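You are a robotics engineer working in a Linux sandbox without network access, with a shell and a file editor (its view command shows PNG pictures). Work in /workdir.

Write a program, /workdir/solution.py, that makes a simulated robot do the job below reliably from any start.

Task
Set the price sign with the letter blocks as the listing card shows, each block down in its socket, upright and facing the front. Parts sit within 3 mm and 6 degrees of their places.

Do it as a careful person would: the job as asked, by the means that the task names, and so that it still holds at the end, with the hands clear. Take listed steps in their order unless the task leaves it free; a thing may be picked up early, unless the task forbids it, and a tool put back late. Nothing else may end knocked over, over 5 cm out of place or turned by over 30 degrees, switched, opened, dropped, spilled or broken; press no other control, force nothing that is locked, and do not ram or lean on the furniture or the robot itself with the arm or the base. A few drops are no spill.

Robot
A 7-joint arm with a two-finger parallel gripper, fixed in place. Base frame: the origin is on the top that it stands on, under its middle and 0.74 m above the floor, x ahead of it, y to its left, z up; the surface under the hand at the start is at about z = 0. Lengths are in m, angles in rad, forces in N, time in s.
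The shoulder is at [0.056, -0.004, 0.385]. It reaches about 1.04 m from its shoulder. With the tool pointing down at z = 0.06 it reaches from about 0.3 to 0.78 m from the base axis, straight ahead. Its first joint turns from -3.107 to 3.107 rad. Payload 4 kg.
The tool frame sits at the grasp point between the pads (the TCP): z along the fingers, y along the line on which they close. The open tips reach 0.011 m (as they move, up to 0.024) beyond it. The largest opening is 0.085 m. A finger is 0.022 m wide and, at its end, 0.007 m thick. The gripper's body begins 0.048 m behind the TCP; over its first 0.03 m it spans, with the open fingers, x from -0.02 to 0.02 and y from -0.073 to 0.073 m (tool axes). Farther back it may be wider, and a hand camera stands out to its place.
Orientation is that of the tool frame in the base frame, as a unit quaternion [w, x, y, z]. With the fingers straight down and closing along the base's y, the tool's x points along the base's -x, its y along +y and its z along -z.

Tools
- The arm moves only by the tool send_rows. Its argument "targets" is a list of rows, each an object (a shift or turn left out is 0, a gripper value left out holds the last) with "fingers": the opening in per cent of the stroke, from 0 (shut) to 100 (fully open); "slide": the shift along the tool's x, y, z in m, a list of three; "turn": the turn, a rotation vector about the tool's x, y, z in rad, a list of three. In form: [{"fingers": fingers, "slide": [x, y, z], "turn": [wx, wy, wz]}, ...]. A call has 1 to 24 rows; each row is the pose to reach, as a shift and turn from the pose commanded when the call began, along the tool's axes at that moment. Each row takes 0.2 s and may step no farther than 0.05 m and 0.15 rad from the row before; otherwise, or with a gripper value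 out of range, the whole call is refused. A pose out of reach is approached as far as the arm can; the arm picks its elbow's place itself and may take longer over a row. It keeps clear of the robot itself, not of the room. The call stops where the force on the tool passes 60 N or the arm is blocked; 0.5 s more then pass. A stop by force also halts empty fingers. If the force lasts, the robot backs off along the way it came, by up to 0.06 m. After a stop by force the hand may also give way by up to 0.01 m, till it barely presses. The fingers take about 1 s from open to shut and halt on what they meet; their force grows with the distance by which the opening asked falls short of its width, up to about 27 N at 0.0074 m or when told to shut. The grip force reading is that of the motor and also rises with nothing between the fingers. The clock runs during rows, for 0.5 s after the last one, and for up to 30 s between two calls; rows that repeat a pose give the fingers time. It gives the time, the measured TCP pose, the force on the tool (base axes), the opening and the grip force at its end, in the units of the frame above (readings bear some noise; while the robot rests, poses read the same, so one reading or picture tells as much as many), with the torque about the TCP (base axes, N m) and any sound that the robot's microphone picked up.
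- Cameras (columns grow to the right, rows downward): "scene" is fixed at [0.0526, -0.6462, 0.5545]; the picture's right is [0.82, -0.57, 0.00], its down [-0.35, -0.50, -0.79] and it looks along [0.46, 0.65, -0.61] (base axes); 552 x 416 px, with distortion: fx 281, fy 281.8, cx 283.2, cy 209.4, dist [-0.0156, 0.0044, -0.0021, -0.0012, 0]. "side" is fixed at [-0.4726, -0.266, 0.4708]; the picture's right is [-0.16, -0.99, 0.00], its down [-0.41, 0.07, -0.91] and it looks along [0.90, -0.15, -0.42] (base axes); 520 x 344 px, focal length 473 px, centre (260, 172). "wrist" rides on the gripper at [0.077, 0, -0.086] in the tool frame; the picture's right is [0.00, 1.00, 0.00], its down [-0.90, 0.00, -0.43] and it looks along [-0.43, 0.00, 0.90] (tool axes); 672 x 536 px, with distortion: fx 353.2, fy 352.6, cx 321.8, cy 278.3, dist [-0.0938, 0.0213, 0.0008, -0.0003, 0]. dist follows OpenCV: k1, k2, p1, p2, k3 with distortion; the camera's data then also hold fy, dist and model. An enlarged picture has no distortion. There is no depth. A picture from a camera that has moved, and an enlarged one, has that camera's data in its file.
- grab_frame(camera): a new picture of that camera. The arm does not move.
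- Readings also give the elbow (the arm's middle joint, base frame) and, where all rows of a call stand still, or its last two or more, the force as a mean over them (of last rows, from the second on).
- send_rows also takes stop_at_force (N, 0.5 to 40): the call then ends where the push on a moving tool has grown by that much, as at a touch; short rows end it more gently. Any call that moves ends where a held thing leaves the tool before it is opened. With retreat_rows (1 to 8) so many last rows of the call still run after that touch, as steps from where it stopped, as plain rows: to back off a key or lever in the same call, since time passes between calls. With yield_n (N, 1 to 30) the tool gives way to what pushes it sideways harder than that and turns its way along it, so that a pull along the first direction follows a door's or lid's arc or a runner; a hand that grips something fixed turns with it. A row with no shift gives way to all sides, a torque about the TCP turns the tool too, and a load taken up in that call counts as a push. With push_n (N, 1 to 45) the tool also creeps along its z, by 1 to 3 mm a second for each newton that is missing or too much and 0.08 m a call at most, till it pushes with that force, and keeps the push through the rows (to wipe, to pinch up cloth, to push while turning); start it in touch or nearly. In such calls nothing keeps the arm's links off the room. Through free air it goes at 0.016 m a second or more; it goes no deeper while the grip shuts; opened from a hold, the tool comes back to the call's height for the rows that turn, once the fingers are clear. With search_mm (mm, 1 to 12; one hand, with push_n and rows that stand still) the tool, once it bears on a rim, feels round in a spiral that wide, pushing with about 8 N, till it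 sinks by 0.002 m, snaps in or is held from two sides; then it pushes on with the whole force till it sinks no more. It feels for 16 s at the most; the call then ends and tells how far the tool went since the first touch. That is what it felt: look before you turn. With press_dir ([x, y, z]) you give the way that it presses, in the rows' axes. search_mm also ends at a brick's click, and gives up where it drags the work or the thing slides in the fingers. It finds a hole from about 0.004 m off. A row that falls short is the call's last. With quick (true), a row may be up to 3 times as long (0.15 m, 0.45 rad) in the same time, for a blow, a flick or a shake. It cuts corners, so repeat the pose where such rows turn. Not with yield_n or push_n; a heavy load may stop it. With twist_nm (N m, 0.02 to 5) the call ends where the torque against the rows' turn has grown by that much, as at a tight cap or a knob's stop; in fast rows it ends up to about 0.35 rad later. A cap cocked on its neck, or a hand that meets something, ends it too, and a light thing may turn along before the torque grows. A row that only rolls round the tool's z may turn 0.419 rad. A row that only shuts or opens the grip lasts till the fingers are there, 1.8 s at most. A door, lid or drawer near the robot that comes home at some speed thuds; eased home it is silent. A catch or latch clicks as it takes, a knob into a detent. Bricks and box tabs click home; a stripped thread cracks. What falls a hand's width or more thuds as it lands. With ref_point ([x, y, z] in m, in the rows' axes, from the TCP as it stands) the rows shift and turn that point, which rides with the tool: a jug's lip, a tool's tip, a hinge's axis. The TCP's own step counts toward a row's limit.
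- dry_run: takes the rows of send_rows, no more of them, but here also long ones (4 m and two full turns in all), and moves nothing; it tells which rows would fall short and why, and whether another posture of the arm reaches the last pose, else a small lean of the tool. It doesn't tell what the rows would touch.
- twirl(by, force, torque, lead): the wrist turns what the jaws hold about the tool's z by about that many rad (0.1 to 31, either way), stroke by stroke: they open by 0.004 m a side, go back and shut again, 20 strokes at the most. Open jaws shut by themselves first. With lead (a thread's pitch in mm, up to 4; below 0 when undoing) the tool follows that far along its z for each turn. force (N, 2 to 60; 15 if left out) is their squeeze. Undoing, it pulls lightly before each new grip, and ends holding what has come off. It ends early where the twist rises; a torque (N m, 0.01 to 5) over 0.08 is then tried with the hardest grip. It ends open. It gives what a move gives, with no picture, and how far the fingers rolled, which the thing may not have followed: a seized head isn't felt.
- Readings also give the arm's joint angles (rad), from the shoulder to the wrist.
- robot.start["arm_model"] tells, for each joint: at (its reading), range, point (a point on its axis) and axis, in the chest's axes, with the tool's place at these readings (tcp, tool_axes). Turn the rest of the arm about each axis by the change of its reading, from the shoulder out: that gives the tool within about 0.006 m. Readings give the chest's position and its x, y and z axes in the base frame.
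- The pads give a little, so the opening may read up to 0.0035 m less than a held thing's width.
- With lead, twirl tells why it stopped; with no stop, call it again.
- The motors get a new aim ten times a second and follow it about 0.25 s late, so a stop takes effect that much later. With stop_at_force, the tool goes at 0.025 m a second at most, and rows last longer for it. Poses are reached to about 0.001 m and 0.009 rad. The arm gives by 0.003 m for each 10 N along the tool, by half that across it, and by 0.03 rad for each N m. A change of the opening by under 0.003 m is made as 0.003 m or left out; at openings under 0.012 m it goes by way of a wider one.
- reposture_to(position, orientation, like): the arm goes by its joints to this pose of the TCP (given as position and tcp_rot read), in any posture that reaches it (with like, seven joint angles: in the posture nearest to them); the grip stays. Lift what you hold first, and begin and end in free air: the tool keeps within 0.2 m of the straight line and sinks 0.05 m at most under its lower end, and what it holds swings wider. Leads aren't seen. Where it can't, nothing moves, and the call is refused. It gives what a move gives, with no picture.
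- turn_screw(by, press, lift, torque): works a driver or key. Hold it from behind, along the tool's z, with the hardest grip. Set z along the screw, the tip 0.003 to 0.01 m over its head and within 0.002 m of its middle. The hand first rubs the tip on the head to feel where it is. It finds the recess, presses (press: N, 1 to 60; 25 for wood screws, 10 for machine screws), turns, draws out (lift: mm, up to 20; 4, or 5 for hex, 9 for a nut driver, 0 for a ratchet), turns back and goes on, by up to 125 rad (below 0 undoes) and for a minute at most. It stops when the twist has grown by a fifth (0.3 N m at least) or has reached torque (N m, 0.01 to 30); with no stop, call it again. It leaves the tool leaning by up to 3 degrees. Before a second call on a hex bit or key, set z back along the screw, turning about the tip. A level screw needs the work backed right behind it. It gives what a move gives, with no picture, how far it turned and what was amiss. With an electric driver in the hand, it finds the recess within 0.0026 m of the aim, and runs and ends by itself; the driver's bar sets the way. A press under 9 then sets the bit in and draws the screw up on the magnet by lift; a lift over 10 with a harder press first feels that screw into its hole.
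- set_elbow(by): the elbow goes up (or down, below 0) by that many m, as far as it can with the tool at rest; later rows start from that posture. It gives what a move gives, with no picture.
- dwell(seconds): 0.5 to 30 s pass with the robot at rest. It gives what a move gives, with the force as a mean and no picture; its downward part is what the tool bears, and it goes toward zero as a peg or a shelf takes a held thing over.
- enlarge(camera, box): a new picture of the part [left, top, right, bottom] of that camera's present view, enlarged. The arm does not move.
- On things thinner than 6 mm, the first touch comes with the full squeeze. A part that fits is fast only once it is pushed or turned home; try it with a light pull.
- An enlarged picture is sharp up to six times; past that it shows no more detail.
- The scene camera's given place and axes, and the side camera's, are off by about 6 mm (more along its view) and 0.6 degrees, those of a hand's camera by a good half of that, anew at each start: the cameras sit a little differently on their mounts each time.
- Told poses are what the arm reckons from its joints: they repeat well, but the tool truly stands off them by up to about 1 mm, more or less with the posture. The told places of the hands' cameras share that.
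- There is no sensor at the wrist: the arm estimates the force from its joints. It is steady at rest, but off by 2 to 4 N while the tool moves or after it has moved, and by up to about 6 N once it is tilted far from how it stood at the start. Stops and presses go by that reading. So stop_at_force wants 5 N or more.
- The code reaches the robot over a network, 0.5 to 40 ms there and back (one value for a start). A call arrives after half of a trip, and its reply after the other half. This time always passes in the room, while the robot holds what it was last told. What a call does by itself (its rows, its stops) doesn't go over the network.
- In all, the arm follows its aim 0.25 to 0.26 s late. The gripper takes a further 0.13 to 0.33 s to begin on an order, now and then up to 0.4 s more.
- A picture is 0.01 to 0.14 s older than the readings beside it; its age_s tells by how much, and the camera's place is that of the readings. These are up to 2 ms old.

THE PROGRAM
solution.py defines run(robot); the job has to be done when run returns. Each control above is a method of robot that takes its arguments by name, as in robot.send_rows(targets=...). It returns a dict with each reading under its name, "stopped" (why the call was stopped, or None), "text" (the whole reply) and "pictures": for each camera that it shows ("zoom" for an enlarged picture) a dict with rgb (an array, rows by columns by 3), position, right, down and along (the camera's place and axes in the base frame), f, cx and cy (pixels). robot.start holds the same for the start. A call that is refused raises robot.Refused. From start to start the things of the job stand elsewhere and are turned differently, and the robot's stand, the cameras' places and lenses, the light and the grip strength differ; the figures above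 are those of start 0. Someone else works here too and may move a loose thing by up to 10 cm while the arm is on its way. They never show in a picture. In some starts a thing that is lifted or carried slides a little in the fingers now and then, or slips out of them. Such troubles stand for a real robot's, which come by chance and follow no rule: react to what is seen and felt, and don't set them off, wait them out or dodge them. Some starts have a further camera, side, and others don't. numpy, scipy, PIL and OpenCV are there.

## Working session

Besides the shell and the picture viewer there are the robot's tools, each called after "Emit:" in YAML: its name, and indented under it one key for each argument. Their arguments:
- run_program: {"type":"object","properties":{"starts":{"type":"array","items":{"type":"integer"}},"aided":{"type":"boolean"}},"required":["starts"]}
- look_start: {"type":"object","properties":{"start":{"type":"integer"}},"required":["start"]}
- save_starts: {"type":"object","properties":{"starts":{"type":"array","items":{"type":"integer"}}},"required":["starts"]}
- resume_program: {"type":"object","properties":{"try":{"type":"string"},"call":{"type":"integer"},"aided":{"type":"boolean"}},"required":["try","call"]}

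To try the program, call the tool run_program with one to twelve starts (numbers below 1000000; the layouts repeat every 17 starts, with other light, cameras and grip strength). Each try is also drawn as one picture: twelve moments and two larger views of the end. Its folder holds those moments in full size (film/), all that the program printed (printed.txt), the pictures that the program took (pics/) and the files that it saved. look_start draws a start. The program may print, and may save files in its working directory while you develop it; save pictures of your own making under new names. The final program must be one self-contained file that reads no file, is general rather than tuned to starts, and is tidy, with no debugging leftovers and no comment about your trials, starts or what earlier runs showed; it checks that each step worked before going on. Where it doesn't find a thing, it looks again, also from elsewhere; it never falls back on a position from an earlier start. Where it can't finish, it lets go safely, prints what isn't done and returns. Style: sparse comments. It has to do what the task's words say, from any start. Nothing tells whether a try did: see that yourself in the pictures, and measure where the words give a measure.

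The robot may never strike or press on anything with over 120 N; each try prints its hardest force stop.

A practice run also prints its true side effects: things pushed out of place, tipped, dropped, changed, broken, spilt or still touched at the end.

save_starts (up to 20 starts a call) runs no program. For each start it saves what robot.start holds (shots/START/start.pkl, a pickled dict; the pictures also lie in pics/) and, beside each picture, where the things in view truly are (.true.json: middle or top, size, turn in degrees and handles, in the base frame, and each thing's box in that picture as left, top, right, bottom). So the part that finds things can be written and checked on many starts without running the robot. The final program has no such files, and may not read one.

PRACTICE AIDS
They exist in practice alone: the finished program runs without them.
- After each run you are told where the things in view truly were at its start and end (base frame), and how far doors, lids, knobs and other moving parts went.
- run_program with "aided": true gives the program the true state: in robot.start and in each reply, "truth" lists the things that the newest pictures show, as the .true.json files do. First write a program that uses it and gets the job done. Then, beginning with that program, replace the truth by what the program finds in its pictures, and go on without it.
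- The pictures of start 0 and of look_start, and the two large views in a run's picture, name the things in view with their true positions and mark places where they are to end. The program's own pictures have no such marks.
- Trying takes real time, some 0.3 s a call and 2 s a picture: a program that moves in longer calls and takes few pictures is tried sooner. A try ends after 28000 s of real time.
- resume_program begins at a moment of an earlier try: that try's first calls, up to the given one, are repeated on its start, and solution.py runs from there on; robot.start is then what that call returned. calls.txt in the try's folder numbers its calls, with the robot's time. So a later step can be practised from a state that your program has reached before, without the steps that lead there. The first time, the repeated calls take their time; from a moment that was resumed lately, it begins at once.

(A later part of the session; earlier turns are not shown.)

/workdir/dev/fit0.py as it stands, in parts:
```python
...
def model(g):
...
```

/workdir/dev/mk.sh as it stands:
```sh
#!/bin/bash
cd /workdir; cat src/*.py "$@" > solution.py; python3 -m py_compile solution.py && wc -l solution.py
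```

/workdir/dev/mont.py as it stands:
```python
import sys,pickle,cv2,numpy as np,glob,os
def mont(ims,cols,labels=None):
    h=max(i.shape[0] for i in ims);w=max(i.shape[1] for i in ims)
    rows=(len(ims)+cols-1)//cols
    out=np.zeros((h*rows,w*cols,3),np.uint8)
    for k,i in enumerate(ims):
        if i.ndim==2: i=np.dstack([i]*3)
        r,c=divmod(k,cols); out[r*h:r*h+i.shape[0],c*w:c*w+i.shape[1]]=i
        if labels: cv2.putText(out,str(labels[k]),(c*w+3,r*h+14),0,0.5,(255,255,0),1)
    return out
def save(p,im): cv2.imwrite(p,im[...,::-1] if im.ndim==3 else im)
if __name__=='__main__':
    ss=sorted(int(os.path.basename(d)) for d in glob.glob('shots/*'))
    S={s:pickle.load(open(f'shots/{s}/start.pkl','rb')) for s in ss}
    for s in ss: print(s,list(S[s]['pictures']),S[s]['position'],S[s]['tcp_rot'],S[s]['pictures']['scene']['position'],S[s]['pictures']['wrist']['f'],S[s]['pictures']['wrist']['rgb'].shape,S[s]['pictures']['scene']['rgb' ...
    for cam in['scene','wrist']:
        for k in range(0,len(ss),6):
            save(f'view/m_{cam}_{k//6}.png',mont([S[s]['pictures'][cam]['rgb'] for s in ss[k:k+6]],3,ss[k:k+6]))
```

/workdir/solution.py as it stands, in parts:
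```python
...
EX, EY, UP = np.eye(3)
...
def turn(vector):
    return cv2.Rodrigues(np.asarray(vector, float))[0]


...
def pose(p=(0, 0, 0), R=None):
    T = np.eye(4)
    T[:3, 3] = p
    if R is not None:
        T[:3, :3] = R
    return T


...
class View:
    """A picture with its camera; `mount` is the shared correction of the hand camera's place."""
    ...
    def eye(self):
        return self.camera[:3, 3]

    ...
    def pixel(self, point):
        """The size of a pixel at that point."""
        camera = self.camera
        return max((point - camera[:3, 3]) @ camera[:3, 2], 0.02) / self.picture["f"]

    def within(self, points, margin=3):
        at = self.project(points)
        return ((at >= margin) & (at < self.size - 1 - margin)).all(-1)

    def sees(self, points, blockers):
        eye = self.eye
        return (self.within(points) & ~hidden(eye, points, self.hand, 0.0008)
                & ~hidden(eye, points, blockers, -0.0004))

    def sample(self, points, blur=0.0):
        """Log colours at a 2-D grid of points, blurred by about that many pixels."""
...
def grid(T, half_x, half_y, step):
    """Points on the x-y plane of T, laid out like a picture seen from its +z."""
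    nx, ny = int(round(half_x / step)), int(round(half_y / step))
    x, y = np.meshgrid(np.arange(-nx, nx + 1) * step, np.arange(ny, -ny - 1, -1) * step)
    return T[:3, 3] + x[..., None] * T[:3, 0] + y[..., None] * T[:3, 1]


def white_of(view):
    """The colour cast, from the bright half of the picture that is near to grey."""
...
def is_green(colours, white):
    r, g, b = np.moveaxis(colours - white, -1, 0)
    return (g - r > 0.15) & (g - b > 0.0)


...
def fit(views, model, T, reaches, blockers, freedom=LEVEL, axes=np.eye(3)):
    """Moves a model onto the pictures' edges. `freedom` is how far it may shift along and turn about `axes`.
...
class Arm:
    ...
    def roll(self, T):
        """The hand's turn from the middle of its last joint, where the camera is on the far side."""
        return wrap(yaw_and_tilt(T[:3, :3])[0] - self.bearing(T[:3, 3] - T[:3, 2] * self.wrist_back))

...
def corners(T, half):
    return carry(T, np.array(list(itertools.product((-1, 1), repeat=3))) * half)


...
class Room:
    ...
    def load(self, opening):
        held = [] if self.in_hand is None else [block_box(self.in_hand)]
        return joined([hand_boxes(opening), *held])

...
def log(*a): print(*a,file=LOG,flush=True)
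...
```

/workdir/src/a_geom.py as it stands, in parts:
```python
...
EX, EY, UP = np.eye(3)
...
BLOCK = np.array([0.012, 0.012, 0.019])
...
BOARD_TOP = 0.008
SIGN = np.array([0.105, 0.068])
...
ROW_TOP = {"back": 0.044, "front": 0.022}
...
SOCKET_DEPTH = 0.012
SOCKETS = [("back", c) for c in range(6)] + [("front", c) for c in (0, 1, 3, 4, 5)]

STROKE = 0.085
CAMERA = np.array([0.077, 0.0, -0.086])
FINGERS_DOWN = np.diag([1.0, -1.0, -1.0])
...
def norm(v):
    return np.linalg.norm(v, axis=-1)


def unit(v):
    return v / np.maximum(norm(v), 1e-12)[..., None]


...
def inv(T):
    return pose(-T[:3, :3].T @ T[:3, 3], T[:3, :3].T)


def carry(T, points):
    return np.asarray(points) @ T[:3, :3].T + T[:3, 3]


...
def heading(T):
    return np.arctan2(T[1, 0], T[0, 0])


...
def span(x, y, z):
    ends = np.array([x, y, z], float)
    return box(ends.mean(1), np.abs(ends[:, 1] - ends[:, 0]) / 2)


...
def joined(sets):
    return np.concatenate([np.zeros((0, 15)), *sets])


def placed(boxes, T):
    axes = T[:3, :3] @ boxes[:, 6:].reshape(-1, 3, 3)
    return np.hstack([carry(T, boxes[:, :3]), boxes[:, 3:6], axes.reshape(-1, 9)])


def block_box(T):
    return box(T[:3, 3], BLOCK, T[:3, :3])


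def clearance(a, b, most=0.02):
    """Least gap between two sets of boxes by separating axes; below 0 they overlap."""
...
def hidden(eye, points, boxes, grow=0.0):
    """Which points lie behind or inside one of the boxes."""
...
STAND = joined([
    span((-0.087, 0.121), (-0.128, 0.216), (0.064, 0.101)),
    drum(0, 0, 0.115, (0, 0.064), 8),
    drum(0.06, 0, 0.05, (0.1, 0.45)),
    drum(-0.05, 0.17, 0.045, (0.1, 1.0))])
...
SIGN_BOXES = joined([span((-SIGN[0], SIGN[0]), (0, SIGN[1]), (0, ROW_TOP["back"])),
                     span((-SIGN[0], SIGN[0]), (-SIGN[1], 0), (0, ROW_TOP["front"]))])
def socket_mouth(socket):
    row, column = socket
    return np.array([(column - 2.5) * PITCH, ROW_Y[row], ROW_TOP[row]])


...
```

View /workdir/view/m.png

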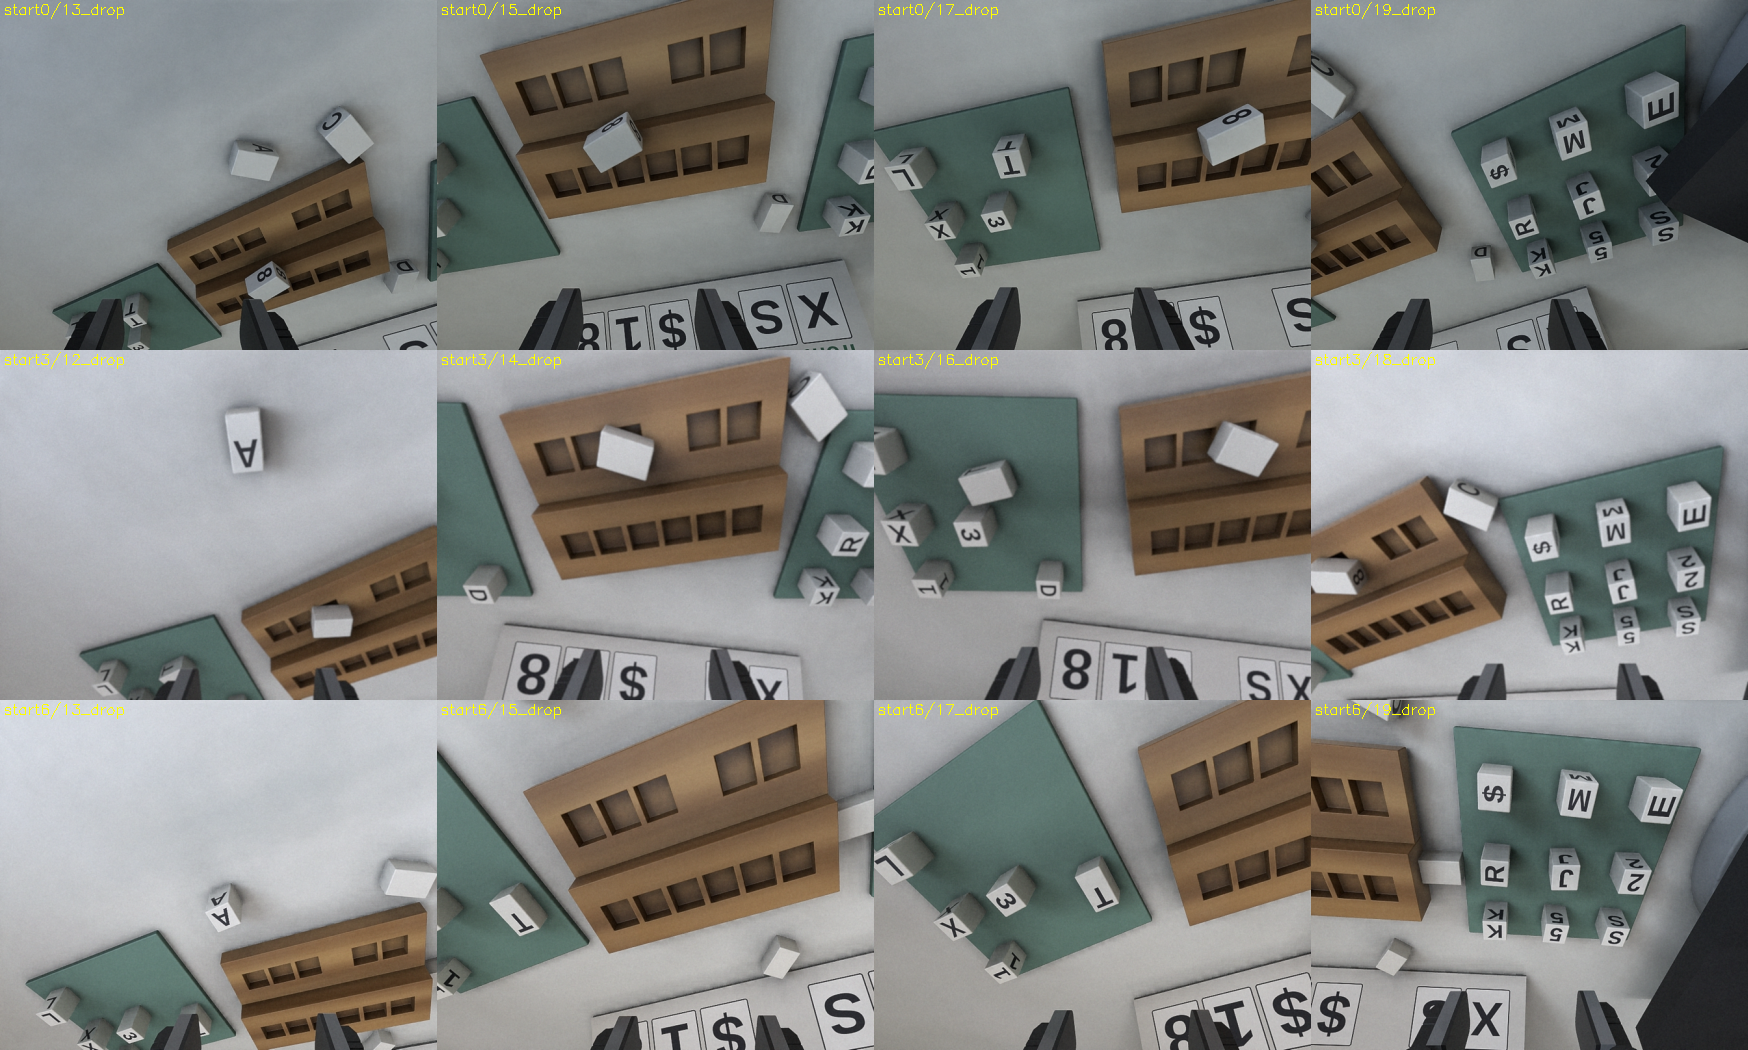

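```bash
cd /workdir
cat > dev/card0.py <<'E'
import sys; sys.path.insert(0,'dev'); sys.path.insert(0,'.')
from mont import *
from solution import *
for s in [6,8,3,0]:
    d=pickle.load(open(glob.glob(f'runs/007_start{s}/*_card.pkl')[0],'rb')); v=View(d['pic'],d['mount'])
    print([t for t in d['truth'] if 'card' in t['name']])
    if s!=6: continue
    ims=[]
    for tilt in [25,30,35]:
        T=pose([0.47,0.297-0.0965,0],turn(UP*np.radians(1))@turn(EX*np.radians(90-tilt)))@pose([0,0.15,0])
        im=(np.exp(v.sample(grid(T,0.25,0.18,0.0008)))-12).clip(0,255).astype(np.uint8)
        for t in np.arange(-0.24,0.25,0.04):
            x=int(round((t+0.25)/0.0008)); im[::4,x]=(255,0,0); cv2.putText(im,'%d'%round(t*1000),(x-10,440),0,0.4,(0,0,255),1)
        for t in np.arange(0,0.33,0.04):
            y=int(round((0.33-t)/0.0008)); im[y,::4]=(255,0,0); cv2.putText(im,'%d'%round(t*1000),(2,y),0,0.4,(0,0,255),1)
        ims.append(im)
    save('view/m.png',mont(ims,3))
E
python3 dev/card0.py
```

```text
[{'name': 'listing card', 'centre': [0.47, 0.297, 0.133], 'size': [0.42, 0.193, 0.265], 'yaw': 1.0, 'tilt': 0, 'foot_top_z': [0.0, 0.265]}]
[{'name': 'listing card', 'centre': [0.471, 0.288, 0.133], 'size': [0.42, 0.193, 0.265], 'yaw': -1.0, 'tilt': 0, 'foot_top_z': [0.0, 0.265]}]
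[{'name': 'listing card', 'centre': [0.493, 0.293, 0.133], 'size': [0.42, 0.193, 0.265], 'yaw': -9.0, 'tilt': 0, 'foot_top_z': [0.0, 0.265]}]
[{'name': 'listing card', 'centre': [0.515, -0.102, 0.133], 'size': [0.42, 0.193, 0.265], 'yaw': -39.0, 'tilt': 0, 'foot_top_z': [0.0, 0.265]}]
```

View /workdir/view/m.png

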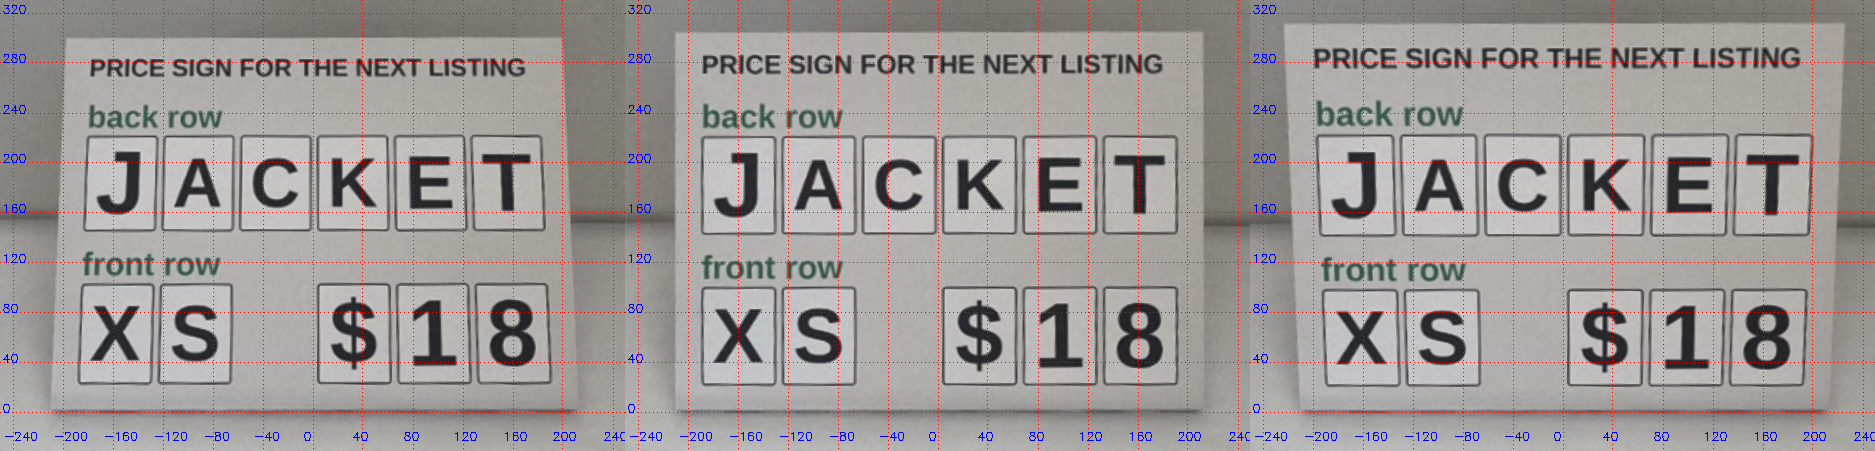

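```bash
cd /workdir; python3 - <<'E'
s=open('src/a_geom.py').read()
s=s.replace('''
STROKE = 0.085''','''CARD = np.array([0.42, 0.305])
CARD_LEAN = np.radians(30)
CELL_PITCH = 0.0642
CELL_UP = {"back": 0.1815, "front": 0.061}

STROKE = 0.085''')
open('src/a_geom.py','w').write(s)
E
cat > src/bb_read.py <<'E'
# ---------------------------------------------------------------- reading

def ink(view, points, stroke):
    """How much darker than the paper around it each point is, in log units; `stroke` is in grid steps."""
    light = view.sample(points, 0.5).mean(2)
    size = int(stroke) | 1
    paper = cv2.morphologyEx(cv2.GaussianBlur(light, (0, 0), 1), cv2.MORPH_CLOSE, np.ones((size, size)))
    return np.maximum(paper - light, 0)


def signature(marks):
    """A glyph's shape freed of its place and size, and its aspect; None for a blank face."""
    strength = np.percentile(marks, 96)
    if strength < 0.3:
        return None
    count, labels, stats, _ = cv2.connectedComponentsWithStats((marks > strength / 2).astype(np.uint8))
    middle = labels[marks.shape[0] // 5:-marks.shape[0] // 5, marks.shape[1] // 5:-marks.shape[1] // 5]
    inner = np.bincount(middle.ravel(), minlength=count)
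    keep = (inner > 0.25 * stats[:, 4]) & (stats[:, 4] > 0.005 * marks.size) & (np.arange(count) > 0)
    if stats[keep, 4].sum() < 0.035 * marks.size:
        return None
    shape = np.clip(2 * marks / strength - 0.5, 0, 1) * cv2.dilate(keep[labels].astype(np.uint8), np.ones((3, 3)))
    m = cv2.moments(shape.astype(np.float32))
    spread = np.sqrt(np.array([m["mu20"], m["mu02"]]) / m["m00"]) + 1e-3
    x, y = np.meshgrid(*(m[k] / m["m00"] + np.linspace(-2.7, 2.7, 64) * s for k, s in zip(("m10", "m01"), spread)))
    shape = cv2.remap(shape.astype(np.float32), x.astype(np.float32), y.astype(np.float32), cv2.INTER_LINEAR)
    shape = cv2.GaussianBlur(shape, (0, 0), 1.5)[::2, ::2].ravel()
    return unit(shape - shape.mean()), np.log(spread[0] / spread[1])


def likeness(a, b):
    return float(a[0] @ b[0] - 0.5 * max(abs(a[1] - b[1]) - 0.08, 0))


def cell(socket):
    """A cell of the card, in the frame of the middle of the card's foot."""
    face = pose(R=turn(EX * (np.pi / 2 - CARD_LEAN)))
    return face @ pose([(socket[1] - 2.5) * CELL_PITCH, CELL_UP[socket[0]], 0])


def flat_pose(model, seen):
    """The level pose that takes the model's points nearest to the seen ones."""
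    a, b = (p[:, 0] + 1j * p[:, 1] for p in (model, seen))
    R = turn(UP * np.angle(np.sum((b - b.mean()) * np.conj(a - a.mean()))))
    return pose((seen.mean(0) - R @ model.mean(0)) * [1, 1, 0], R)


def find_card(view, guess):
    """The card's pose, from large glyphs that stand as the sign's sockets do."""
    points = grid(guess @ cell(("front", 2.5)) @ pose([0, 0.06, 0]), 0.55, 0.3, 0.0015)
    mask = (ink(view, points, 17) > 0.4) & view.within(points)
    mask = cv2.morphologyEx(mask.astype(np.uint8), cv2.MORPH_OPEN, np.ones((3, 3)))
    rays = np.array([points[y + h // 2, x + w // 2] - view.eye
                     for x, y, w, h, _ in cv2.connectedComponentsWithStats(mask)[2][1:]
                     if 17 < h < 60 and 6 < w < 50]).reshape(-1, 3)
    rays = rays[rays[:, 2] < -0.02]
    cells = np.array([cell(s)[:3, 3] for s in SOCKETS])
    seen = view.eye + rays[None] * ((cells[:, 2:] - view.eye[2]) / rays[:, 2])[..., None]
    best, least = None, 0.008
    for i, j in itertools.permutations(range(len(rays)), 2):
        if abs(norm(seen[0, i] - seen[5, j]) - 5 * CELL_PITCH) < 0.03:
            card = flat_pose(cells[[0, 5]], seen[[0, 5], [i, j]])
            nearest = seen[np.arange(len(cells)), norm(seen - carry(card, cells)[:, None]).argmin(1)]
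            card = flat_pose(cells, nearest)
            error = norm(nearest - carry(card, cells))
            if error.mean() < least and error.max() < 0.018:
                best, least = card, error.mean()
    return best


def read_card(view, card):
    glyphs = {s: signature(ink(view, grid(card @ cell(s), 0.03, 0.038, 0.0006), 36)) for s in SOCKETS}
    return glyphs if all(glyphs.values()) else None


def card_boxes(card):
    """The card with its prop, and the wall that it stands before."""
    face = placed(span((-CARD[0] / 2, CARD[0] / 2), (0, CARD[1]), (-0.07, 0.005)),
                  pose(R=turn(EX * (np.pi / 2 - CARD_LEAN))))
    return placed(joined([face, span((-0.22, 0.22), (0.1, 0.2), (0, 0.15)),
                          span((-0.7, 0.7), (0.19, 0.6), (0, 2))]), card)


# A block's faces as seen from outside: pose and half height. Its top and its front bear the glyph.
FACES = [(pose(UP * BLOCK[2]), BLOCK[0]), (pose(-UP * BLOCK[2], turn(EX * np.pi)), BLOCK[0])] + [
    (pose(R=turn(UP * k * np.pi / 2)) @ pose(-EY * BLOCK[1], turn(EX * np.pi / 2)), BLOCK[2]) for k in range(4)]
MARKED = (0, 2)
SAME_SHAPE = [pose(R=turn(EX * flip) @ turn(UP * k * np.pi / 2)) for flip in (0, np.pi) for k in range(4)]


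def read_face(T, half_height, views, blockers):
    """(seen, glyph) of one face, from the view that shows it best."""
    coarse = grid(T, 0.009, half_height - 0.005, 0.0045).reshape(-1, 3) + T[:3, 2] * 0.0005
    best, most = None, 0
    for view in views:
        slant = unit(view.eye - T[:3, 3]) @ T[:3, 2]
        pixels = slant * 0.024 / view.pixel(T[:3, 3])
        if slant > 0.2 and pixels > max(most, 15) and view.sees(coarse, blockers).all():
            best, most = view, pixels
    if best is None:
        return False, None
    return True, signature(ink(best, grid(T, 0.0108, half_height - 0.0012, 0.0003), 27))


def identify(T, views, blockers, glyphs):
    """Tries each way round that a block may lie. Gives its glyph's key (None if it is none of them, or
    unread), its pose with the glyph's axes, the match, and whether the way round is certain."""
    options, read = [], False
    for way, S in enumerate(SAME_SHAPE):
        faces = [read_face(T @ S @ F, half, views, blockers) for F, half in FACES]
        if any(seen and (glyph is not None) != (k in MARKED) for k, (seen, glyph) in enumerate(faces)):
            continue
        shown = [(faces[k][1], weight) for k, weight in zip(MARKED, (2, 1)) if faces[k][0]]
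        read |= bool(shown)
        for key, glyph in glyphs.items():
            score = (sum(w * likeness(glyph, g) for g, w in shown) / sum(w for _, w in shown)) if shown else 0
            options.append((score, way, key))
    if not read:
        return None, T, None, False
    score, way, key = max(options, key=lambda o: o[0])
    if score < 0.8:
        return None, T @ SAME_SHAPE[way], score, False
    rival = max((s for s, w, k in options if w != way and k == key), default=0)
    return key, T @ SAME_SHAPE[way], score, score - rival > 0.25


# ---------------------------------------------------------------- finding blocks

LYING = turn(EY * np.pi / 2)


def top_faces(view, centre, half, height, lying, most):
    """Places and turns at which a level plane shows the outline of a block's upper face."""
    step = 0.001
    points = grid(pose([*centre[:2], height]), half, half, step)
    colours = view.sample(points, 0.5 * step / view.pixel(centre))
    tint = colours - white_of(view)
    coarse = points[::4, ::4]
    free = view.sees(coarse.reshape(-1, 3), joined([])).reshape(coarse.shape[:2]).astype(np.uint8)
    pale = (np.ptp(tint, axis=2) < 0.2) & (colours.mean(2) > np.log(45))
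    pale &= cv2.resize(free, pale.shape, interpolation=cv2.INTER_NEAREST) > 0
    plausible = cv2.blur(pale.astype(np.float32), (17, 17)) > 0.45
    gx, gy = (cv2.Scharr(colours, cv2.CV_32F, *d) / 16 for d in ((1, 0), (0, 1)))
    xx, xy, yy = (gx * gx).mean(2), (gx * gy).mean(2), (gy * gy).mean(2)
    best, best_angle = np.zeros(pale.shape, np.float32), np.zeros(pale.shape)
    size, middle = pale.shape, (pale.shape[0] // 2,) * 2
    sides = (19, 12) if lying else (12, 12)
    for angle in np.radians(np.arange(0, 180 if lying else 90, 7.5)):
        c, s = np.cos(angle), -np.sin(angle)
        across = [np.sqrt(np.maximum(xx * a * a + 2 * xy * a * b + yy * b * b, 0)) for a, b in ((c, s), (-s, c))]
        M = cv2.getRotationMatrix2D(middle, -np.degrees(angle), 1)
        score = 1
        for k in range(2):
            edge = np.maximum(across[k] - 1.5 * across[1 - k] - 0.006, 0)
            edge = cv2.warpAffine((edge / (edge + 0.04)).astype(np.float32), M, size)
            length = 2 * sides[1 - k] - 3
            edge = cv2.dilate(cv2.blur(edge, (1, length) if k == 0 else (length, 1)), np.ones((1, 2) if k == 0 else (2, 1)))
            for way in (-1, 1):
                score = score * (np.roll(edge, way * sides[k], 1 - k) + 0.06)
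        score = cv2.warpAffine(score ** 0.25, M, size, flags=cv2.INTER_LINEAR | cv2.WARP_INVERSE_MAP)
        best_angle[score > best] = angle
        best = np.maximum(best, score)
    best *= plausible
    rows, columns = np.nonzero((best == cv2.dilate(best, np.ones((9, 9)))) & (best > 0.3))
    order = np.argsort(-best[rows, columns])[:most]
    return [(points[r, c], best_angle[r, c], best[r, c]) for r, c in zip(rows[order], columns[order])]


def support(view, point, sign):
    """The heights of what a block at that place may stand on."""
    if sign is not None:
        local = carry(inv(sign), point)
        if (np.abs(local[:2]) < SIGN).all():
            row = "back" if local[1] > 0 else "front"
            sunk = any(norm((local - socket_mouth(s))[:2]) < 0.005 for s in SOCKETS)
            return [ROW_TOP[row]] + [ROW_TOP[row] - SOCKET_DEPTH] * sunk
    around = grid(pose([*point[:2], BOARD_TOP]), 0.028, 0.028, 0.004)
    green = is_green(view.sample(around, 1), white_of(view))[view.within(around)]
    share = green.mean() if len(green) else 0
    return [BOARD_TOP] * int(share > 0.08) + [0.0] * int(share < 0.4)


def looks_pale(view, T):
    top = max(FACES, key=lambda face: (T @ face[0])[2, 2])
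    colours = view.sample(grid(T @ top[0], 0.01, top[1] - 0.002, 0.001), 0.5).reshape(-1, 3)
    paper = colours[colours.mean(1) >= np.percentile(colours.mean(1), 40)] - white_of(view)
    return np.mean(np.ptp(paper, axis=1) < 0.25) > 0.9 and paper.mean() > np.log(45)


def spot_blocks(view, centre, half, sign, fixed, known):
    """Poses of blocks that the view shows besides the known ones, each with the share of its edges found."""
    found = []
    for lying, tops in ((False, (0.043, 0.056, 0.075)), (True, (0.027, 0.046, 0.068))):
        size = BLOCK[0] if lying else BLOCK[2]
        for height in tops:
            for top, angle, _ in top_faces(view, centre, half, height, lying, 24):
                if hidden(view.eye, top[None] - UP * 0.002, known)[0]:
                    continue
                for ground in (0.0, BOARD_TOP, *ROW_TOP.values(), *(z - SOCKET_DEPTH for z in ROW_TOP.values())):
                    at = view.eye + (top - view.eye) * (ground + 2 * size - view.eye[2]) / (top[2] - view.eye[2])
                    if abs(at[2] - height) < 0.012 and ground in support(view, at, sign):
                        T = pose(at - UP * size, turn(UP * angle) @ (LYING if lying else np.eye(3)))
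                        T, share, count = fit([view], block_edges, T, (0.002, 0.001), joined([fixed, known]))
                        if share > 0.5 and count >= 20 and looks_pale(view, T):
                            found.append((T, share, count))
    chosen = []
    for T, _, _ in sorted(found, key=lambda f: -f[1] * f[2] ** 0.3):
        taken = joined([known, *(block_box(C) for C, _ in chosen)])
        if clearance(block_box(T), taken) > -0.002 and not hidden(view.eye, T[None, :3, 3], taken)[0]:
            T, share, count = fit([view], block_edges, T, (0.001, 0.001), joined([fixed, taken]))
            if share > 0.5 and count >= 20:
                chosen.append((T, share))
    return chosen


E
dev/mk.sh; cat > dev/t_read.py <<'E'
import sys,time; sys.path.insert(0,'dev'); sys.path.insert(0,'.')
from mont import *
from solution import *
TXT=dict(zip(SOCKETS,'JACKETXS$18'))
def load(f):
    d=pickle.load(open(f,'rb')); return d,View(d['pic'],d['mount'],d['hand'])
for s in sys.argv[1:]:
    d,v=load(glob.glob(f'runs/007_start{s}/*_card.pkl')[0]); sign=d['sign']
    t=time.time(); card=find_card(v,sign@pose([0,0.2,0])); gl=read_card(v,card)
    print('==',s,np.round(carry(card,[0,0.0965,0]),3),round(np.degrees(heading(card)),1),[(t['centre'],t['yaw']) for t in d['truth'] if 'card' in t['name']],round(time.time()-t,2))
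    truth={}
    fs=sorted(glob.glob(f'runs/007_start{s}/*_drop.pkl'))
    for f in sorted(glob.glob(f'runs/007_start{s}/*_board.pkl'))+fs:
        d,v=load(f); t=time.time()
        if 'drop' in f:
            for g in fs: truth.update({t['name']:t for t in pickle.load(open(g,'rb'))['truth']})
        else: truth={t['name']:t for t in d['truth']}
        tr={k:t for k,t in truth.items() if k.endswith('block')}
        fixed=joined([STAND,placed(SIGN_BOXES,sign)])
        found=spot_blocks(v,d['centre'],0.15,sign,fixed,joined([])); dt=time.time()-t
        out=[];hit=set()
        for T,q in found:
            k=min(tr,key=lambda k:norm(T[:3,3]-tr[k]['centre'])); e=norm(T[:3,3]-tr[k]['centre'])
            key,T2,sc,sure=identify(T,[v],joined([fixed]+[block_box(C) for C,_ in found if C is not T]),gl)
            if e<0.004: hit.add(k)
            out.append('%s%s%s:%.1f q%.2f %s%s%s'%('' if e<0.004 else '!FP ',k.split()[-2][:3],'_' if tr[k]['tilt']>5 else '',e*1000,q,TXT.get(key,'-'),'' if sc is None else ('%.2f'%sc)[1:],'' if sure or key is None else '?'))
        miss=[k.split()[-2] for k,t in tr.items() if k not in hit and np.abs(np.array(t['centre'])-d['centre'])[:2].max()<0.11 and v.sees(corners(pose(np.array(t['centre'])+UP*0.015),[.014,.014,0.004]),fixed).all()]
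        print(f[-12:-4],'%.1fs'%dt,' | '.join(out),'MISS %s'%miss if miss else '')
E
python3 dev/t_read.py 0 3
```

```text
856 solution.py
== 0 [ 0.519 -0.102  0.   ] -39.6 [([0.515, -0.102, 0.133], -39.0)] 0.06
05_board 1.6s k:2.6 q1.00 K.00 | e:1.1 q1.00 E.00 | sig:1.2 q0.94 $.00? | m:0.7 q1.00 -.69 | !FP k:59.7 q1.00 S.88 | r:1.3 q0.98 -.68 | two:1.7 q1.00 - | j:1.7 q1.00 J.00 | s:2.2 q0.85 - 
06_board 1.6s eig:0.5 q1.00 8.00? | one:2.3 q1.00 1.00 | l:1.7 q0.97 -.56 | a:1.5 q1.00 A.00 | t:0.9 q1.00 T.00 | c:1.8 q0.96 C.00 | d:1.9 q0.87 -.71 | x:2.4 q0.94 X.00? | thr:2.0 q0.96 -.79 
/12_drop 0.8s a_:1.8 q0.94 - | c_:1.9 q0.86 - | !FP eig_:21.0 q0.57 C.85 
/13_drop 0.8s a_:1.7 q0.86 - | c_:2.0 q0.88 C.00 
/14_drop 0.8s eig_:1.3 q1.00 - | c_:1.2 q0.92 - | a_:0.4 q0.82 - 
/15_drop 0.7s eig_:1.2 q0.98 - | !FP t:81.8 q0.59 - 
/16_drop 0.9s eig_:1.7 q0.86 - | t:1.4 q1.00 T.00 | thr:2.9 q0.68 - 
/17_drop 1.2s l:2.2 q0.97 -.57 | eig_:1.7 q0.97 8.00? | thr:2.9 q0.92 -.78 | t:1.5 q0.90 T.00 
/18_drop 1.6s r:1.8 q1.00 -.70 | !FP k:58.8 q0.97 S.87? | j:2.3 q0.95 J.00 | sig:1.8 q1.00 $.00? | e:2.2 q1.00 E.99 | k:3.2 q0.90 K.00 | m:1.6 q0.94 -.70 | two:2.6 q0.86 - | c_:1.0 q0.93 - | !FP e:25.7 q0.74 - | !FP sig:21.6 q0.63 - 
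/19_drop 1.6s e:1.5 q0.98 E.00 | m:1.2 q0.95 -.53 | r:1.2 q0.92 -.67 | sig:1.3 q0.94 $.00? | k:2.6 q0.92 K.00 | j:1.5 q0.96 J.00 | !FP k:59.3 q0.75 S.88 | !FP c_:14.2 q0.61 J.80 
/20_drop 0.8s c_:1.3 q0.82 - | a_:1.4 q0.80 - 
/21_drop 0.8s c_:1.2 q0.78 - | a_:1.6 q0.84 A.99 
== 3 [0.493 0.296 0.   ] -8.9 [([0.493, 0.293, 0.133], -9.0)] 0.04
05_board 1.6s e:0.3 q1.00 E.00 | k:0.3 q0.92 K.00 | two:0.5 q1.00 -.66 | m:0.3 q0.98 -.66 | r:0.5 q0.92 -.65 | s:0.6 q0.89 - | !FP j:61.7 q0.90 S.88? | j:0.4 q1.00 J.00 | sig:0.4 q0.76 $.00? | !FP two:25.5 q0.55 - 
06_board 1.6s eig:0.6 q0.92 8.00? | a:0.3 q1.00 A.00 | l:0.7 q0.87 -.55 | d:0.4 q0.86 -.66 | x:0.5 q0.90 X.99? | c:0.8 q0.90 C.00 | one:1.1 q0.83 1.00 | thr:0.8 q0.82 -.76 | t:0.7 q0.78 T.99 
/11_drop 0.7s eig_:0.2 q0.78 - | a_:0.1 q0.78 A.00 
/12_drop 0.7s a_:0.5 q0.90 A.00 | eig_:0.5 q0.62 - 
/13_drop 1.1s c_:0.7 q0.75 - | !FP eig_:11.5 q0.71 - | !FP r:49.2 q0.54 - MISS ['eight']
/14_drop 1.1s eig_:0.3 q0.86 - | c_:0.5 q0.71 - 
/15_drop 1.0s t_:0.1 q1.00 - | d:0.2 q0.86 -.65 | thr:0.9 q1.00 - | eig_:0.2 q0.67 - | !FP t_:28.1 q0.54 - 
/16_drop 1.4s t_:0.0 q0.90 - | d:0.5 q0.84 -.66 | thr:1.0 q0.80 -.76 | eig_:0.2 q0.78 - 
/17_drop 1.7s sig:0.6 q0.87 $.99? | fiv:0.2 q0.84 - | k:0.3 q0.83 K.98 | c_:0.5 q0.83 - | r:0.6 q0.79 -.66 | m:0.4 q0.81 -.67 | e:0.5 q0.84 E.98 | j:0.5 q0.75 J.00 | two:0.4 q0.78 -.65 
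/18_drop 1.7s k:0.7 q0.89 K.97 | sig:0.2 q0.90 $.99? | e:0.5 q0.84 E.00 | two:0.2 q0.78 -.57 | j:0.4 q0.67 J.98 | r:0.5 q0.70 -.63 | s:0.5 q0.76 S.98 | fiv:3.3 q0.71 -.66 | c_:0.6 q0.71 C.96 | !FP fiv:26.8 q0.66 S.82? | m:0.9 q0.53 -.46 
/19_drop 1.4s sig:0.2 q0.86 $.99? | c_:0.8 q0.76 - | a_:0.5 q0.63 A.00 | eig_:0.1 q0.59 - 
/20_drop 1.4s a_:0.8 q0.79 A.00 | sig:0.5 q0.68 $.98? | c_:0.7 q0.65 - | eig_:0.2 q0.57 - 
```

```bash
cd /workdir; ls; ls src dev; wc -l src/*.py; cat dev/mk.sh
```

```text
__pycache__
dev
log.txt
pics
runs
shots
solution.py
src
start0
view
dev:
baseview.py
card0.py
exp1.py
exp2.py
fit0.py
handview.py
lib0.py
m.py
mk.sh
mont.py
plate.py
t_read.py
truth.py

src:
a_geom.py
b_view.py
bb_read.py
c_arm.py
d_eyes.py
  190 src/a_geom.py
  233 src/b_view.py
  215 src/bb_read.py
  110 src/c_arm.py
  108 src/d_eyes.py
  856 total
#!/bin/bash
cd /workdir; cat src/*.py "$@" > solution.py; python3 -m py_compile solution.py && wc -l solution.py
```

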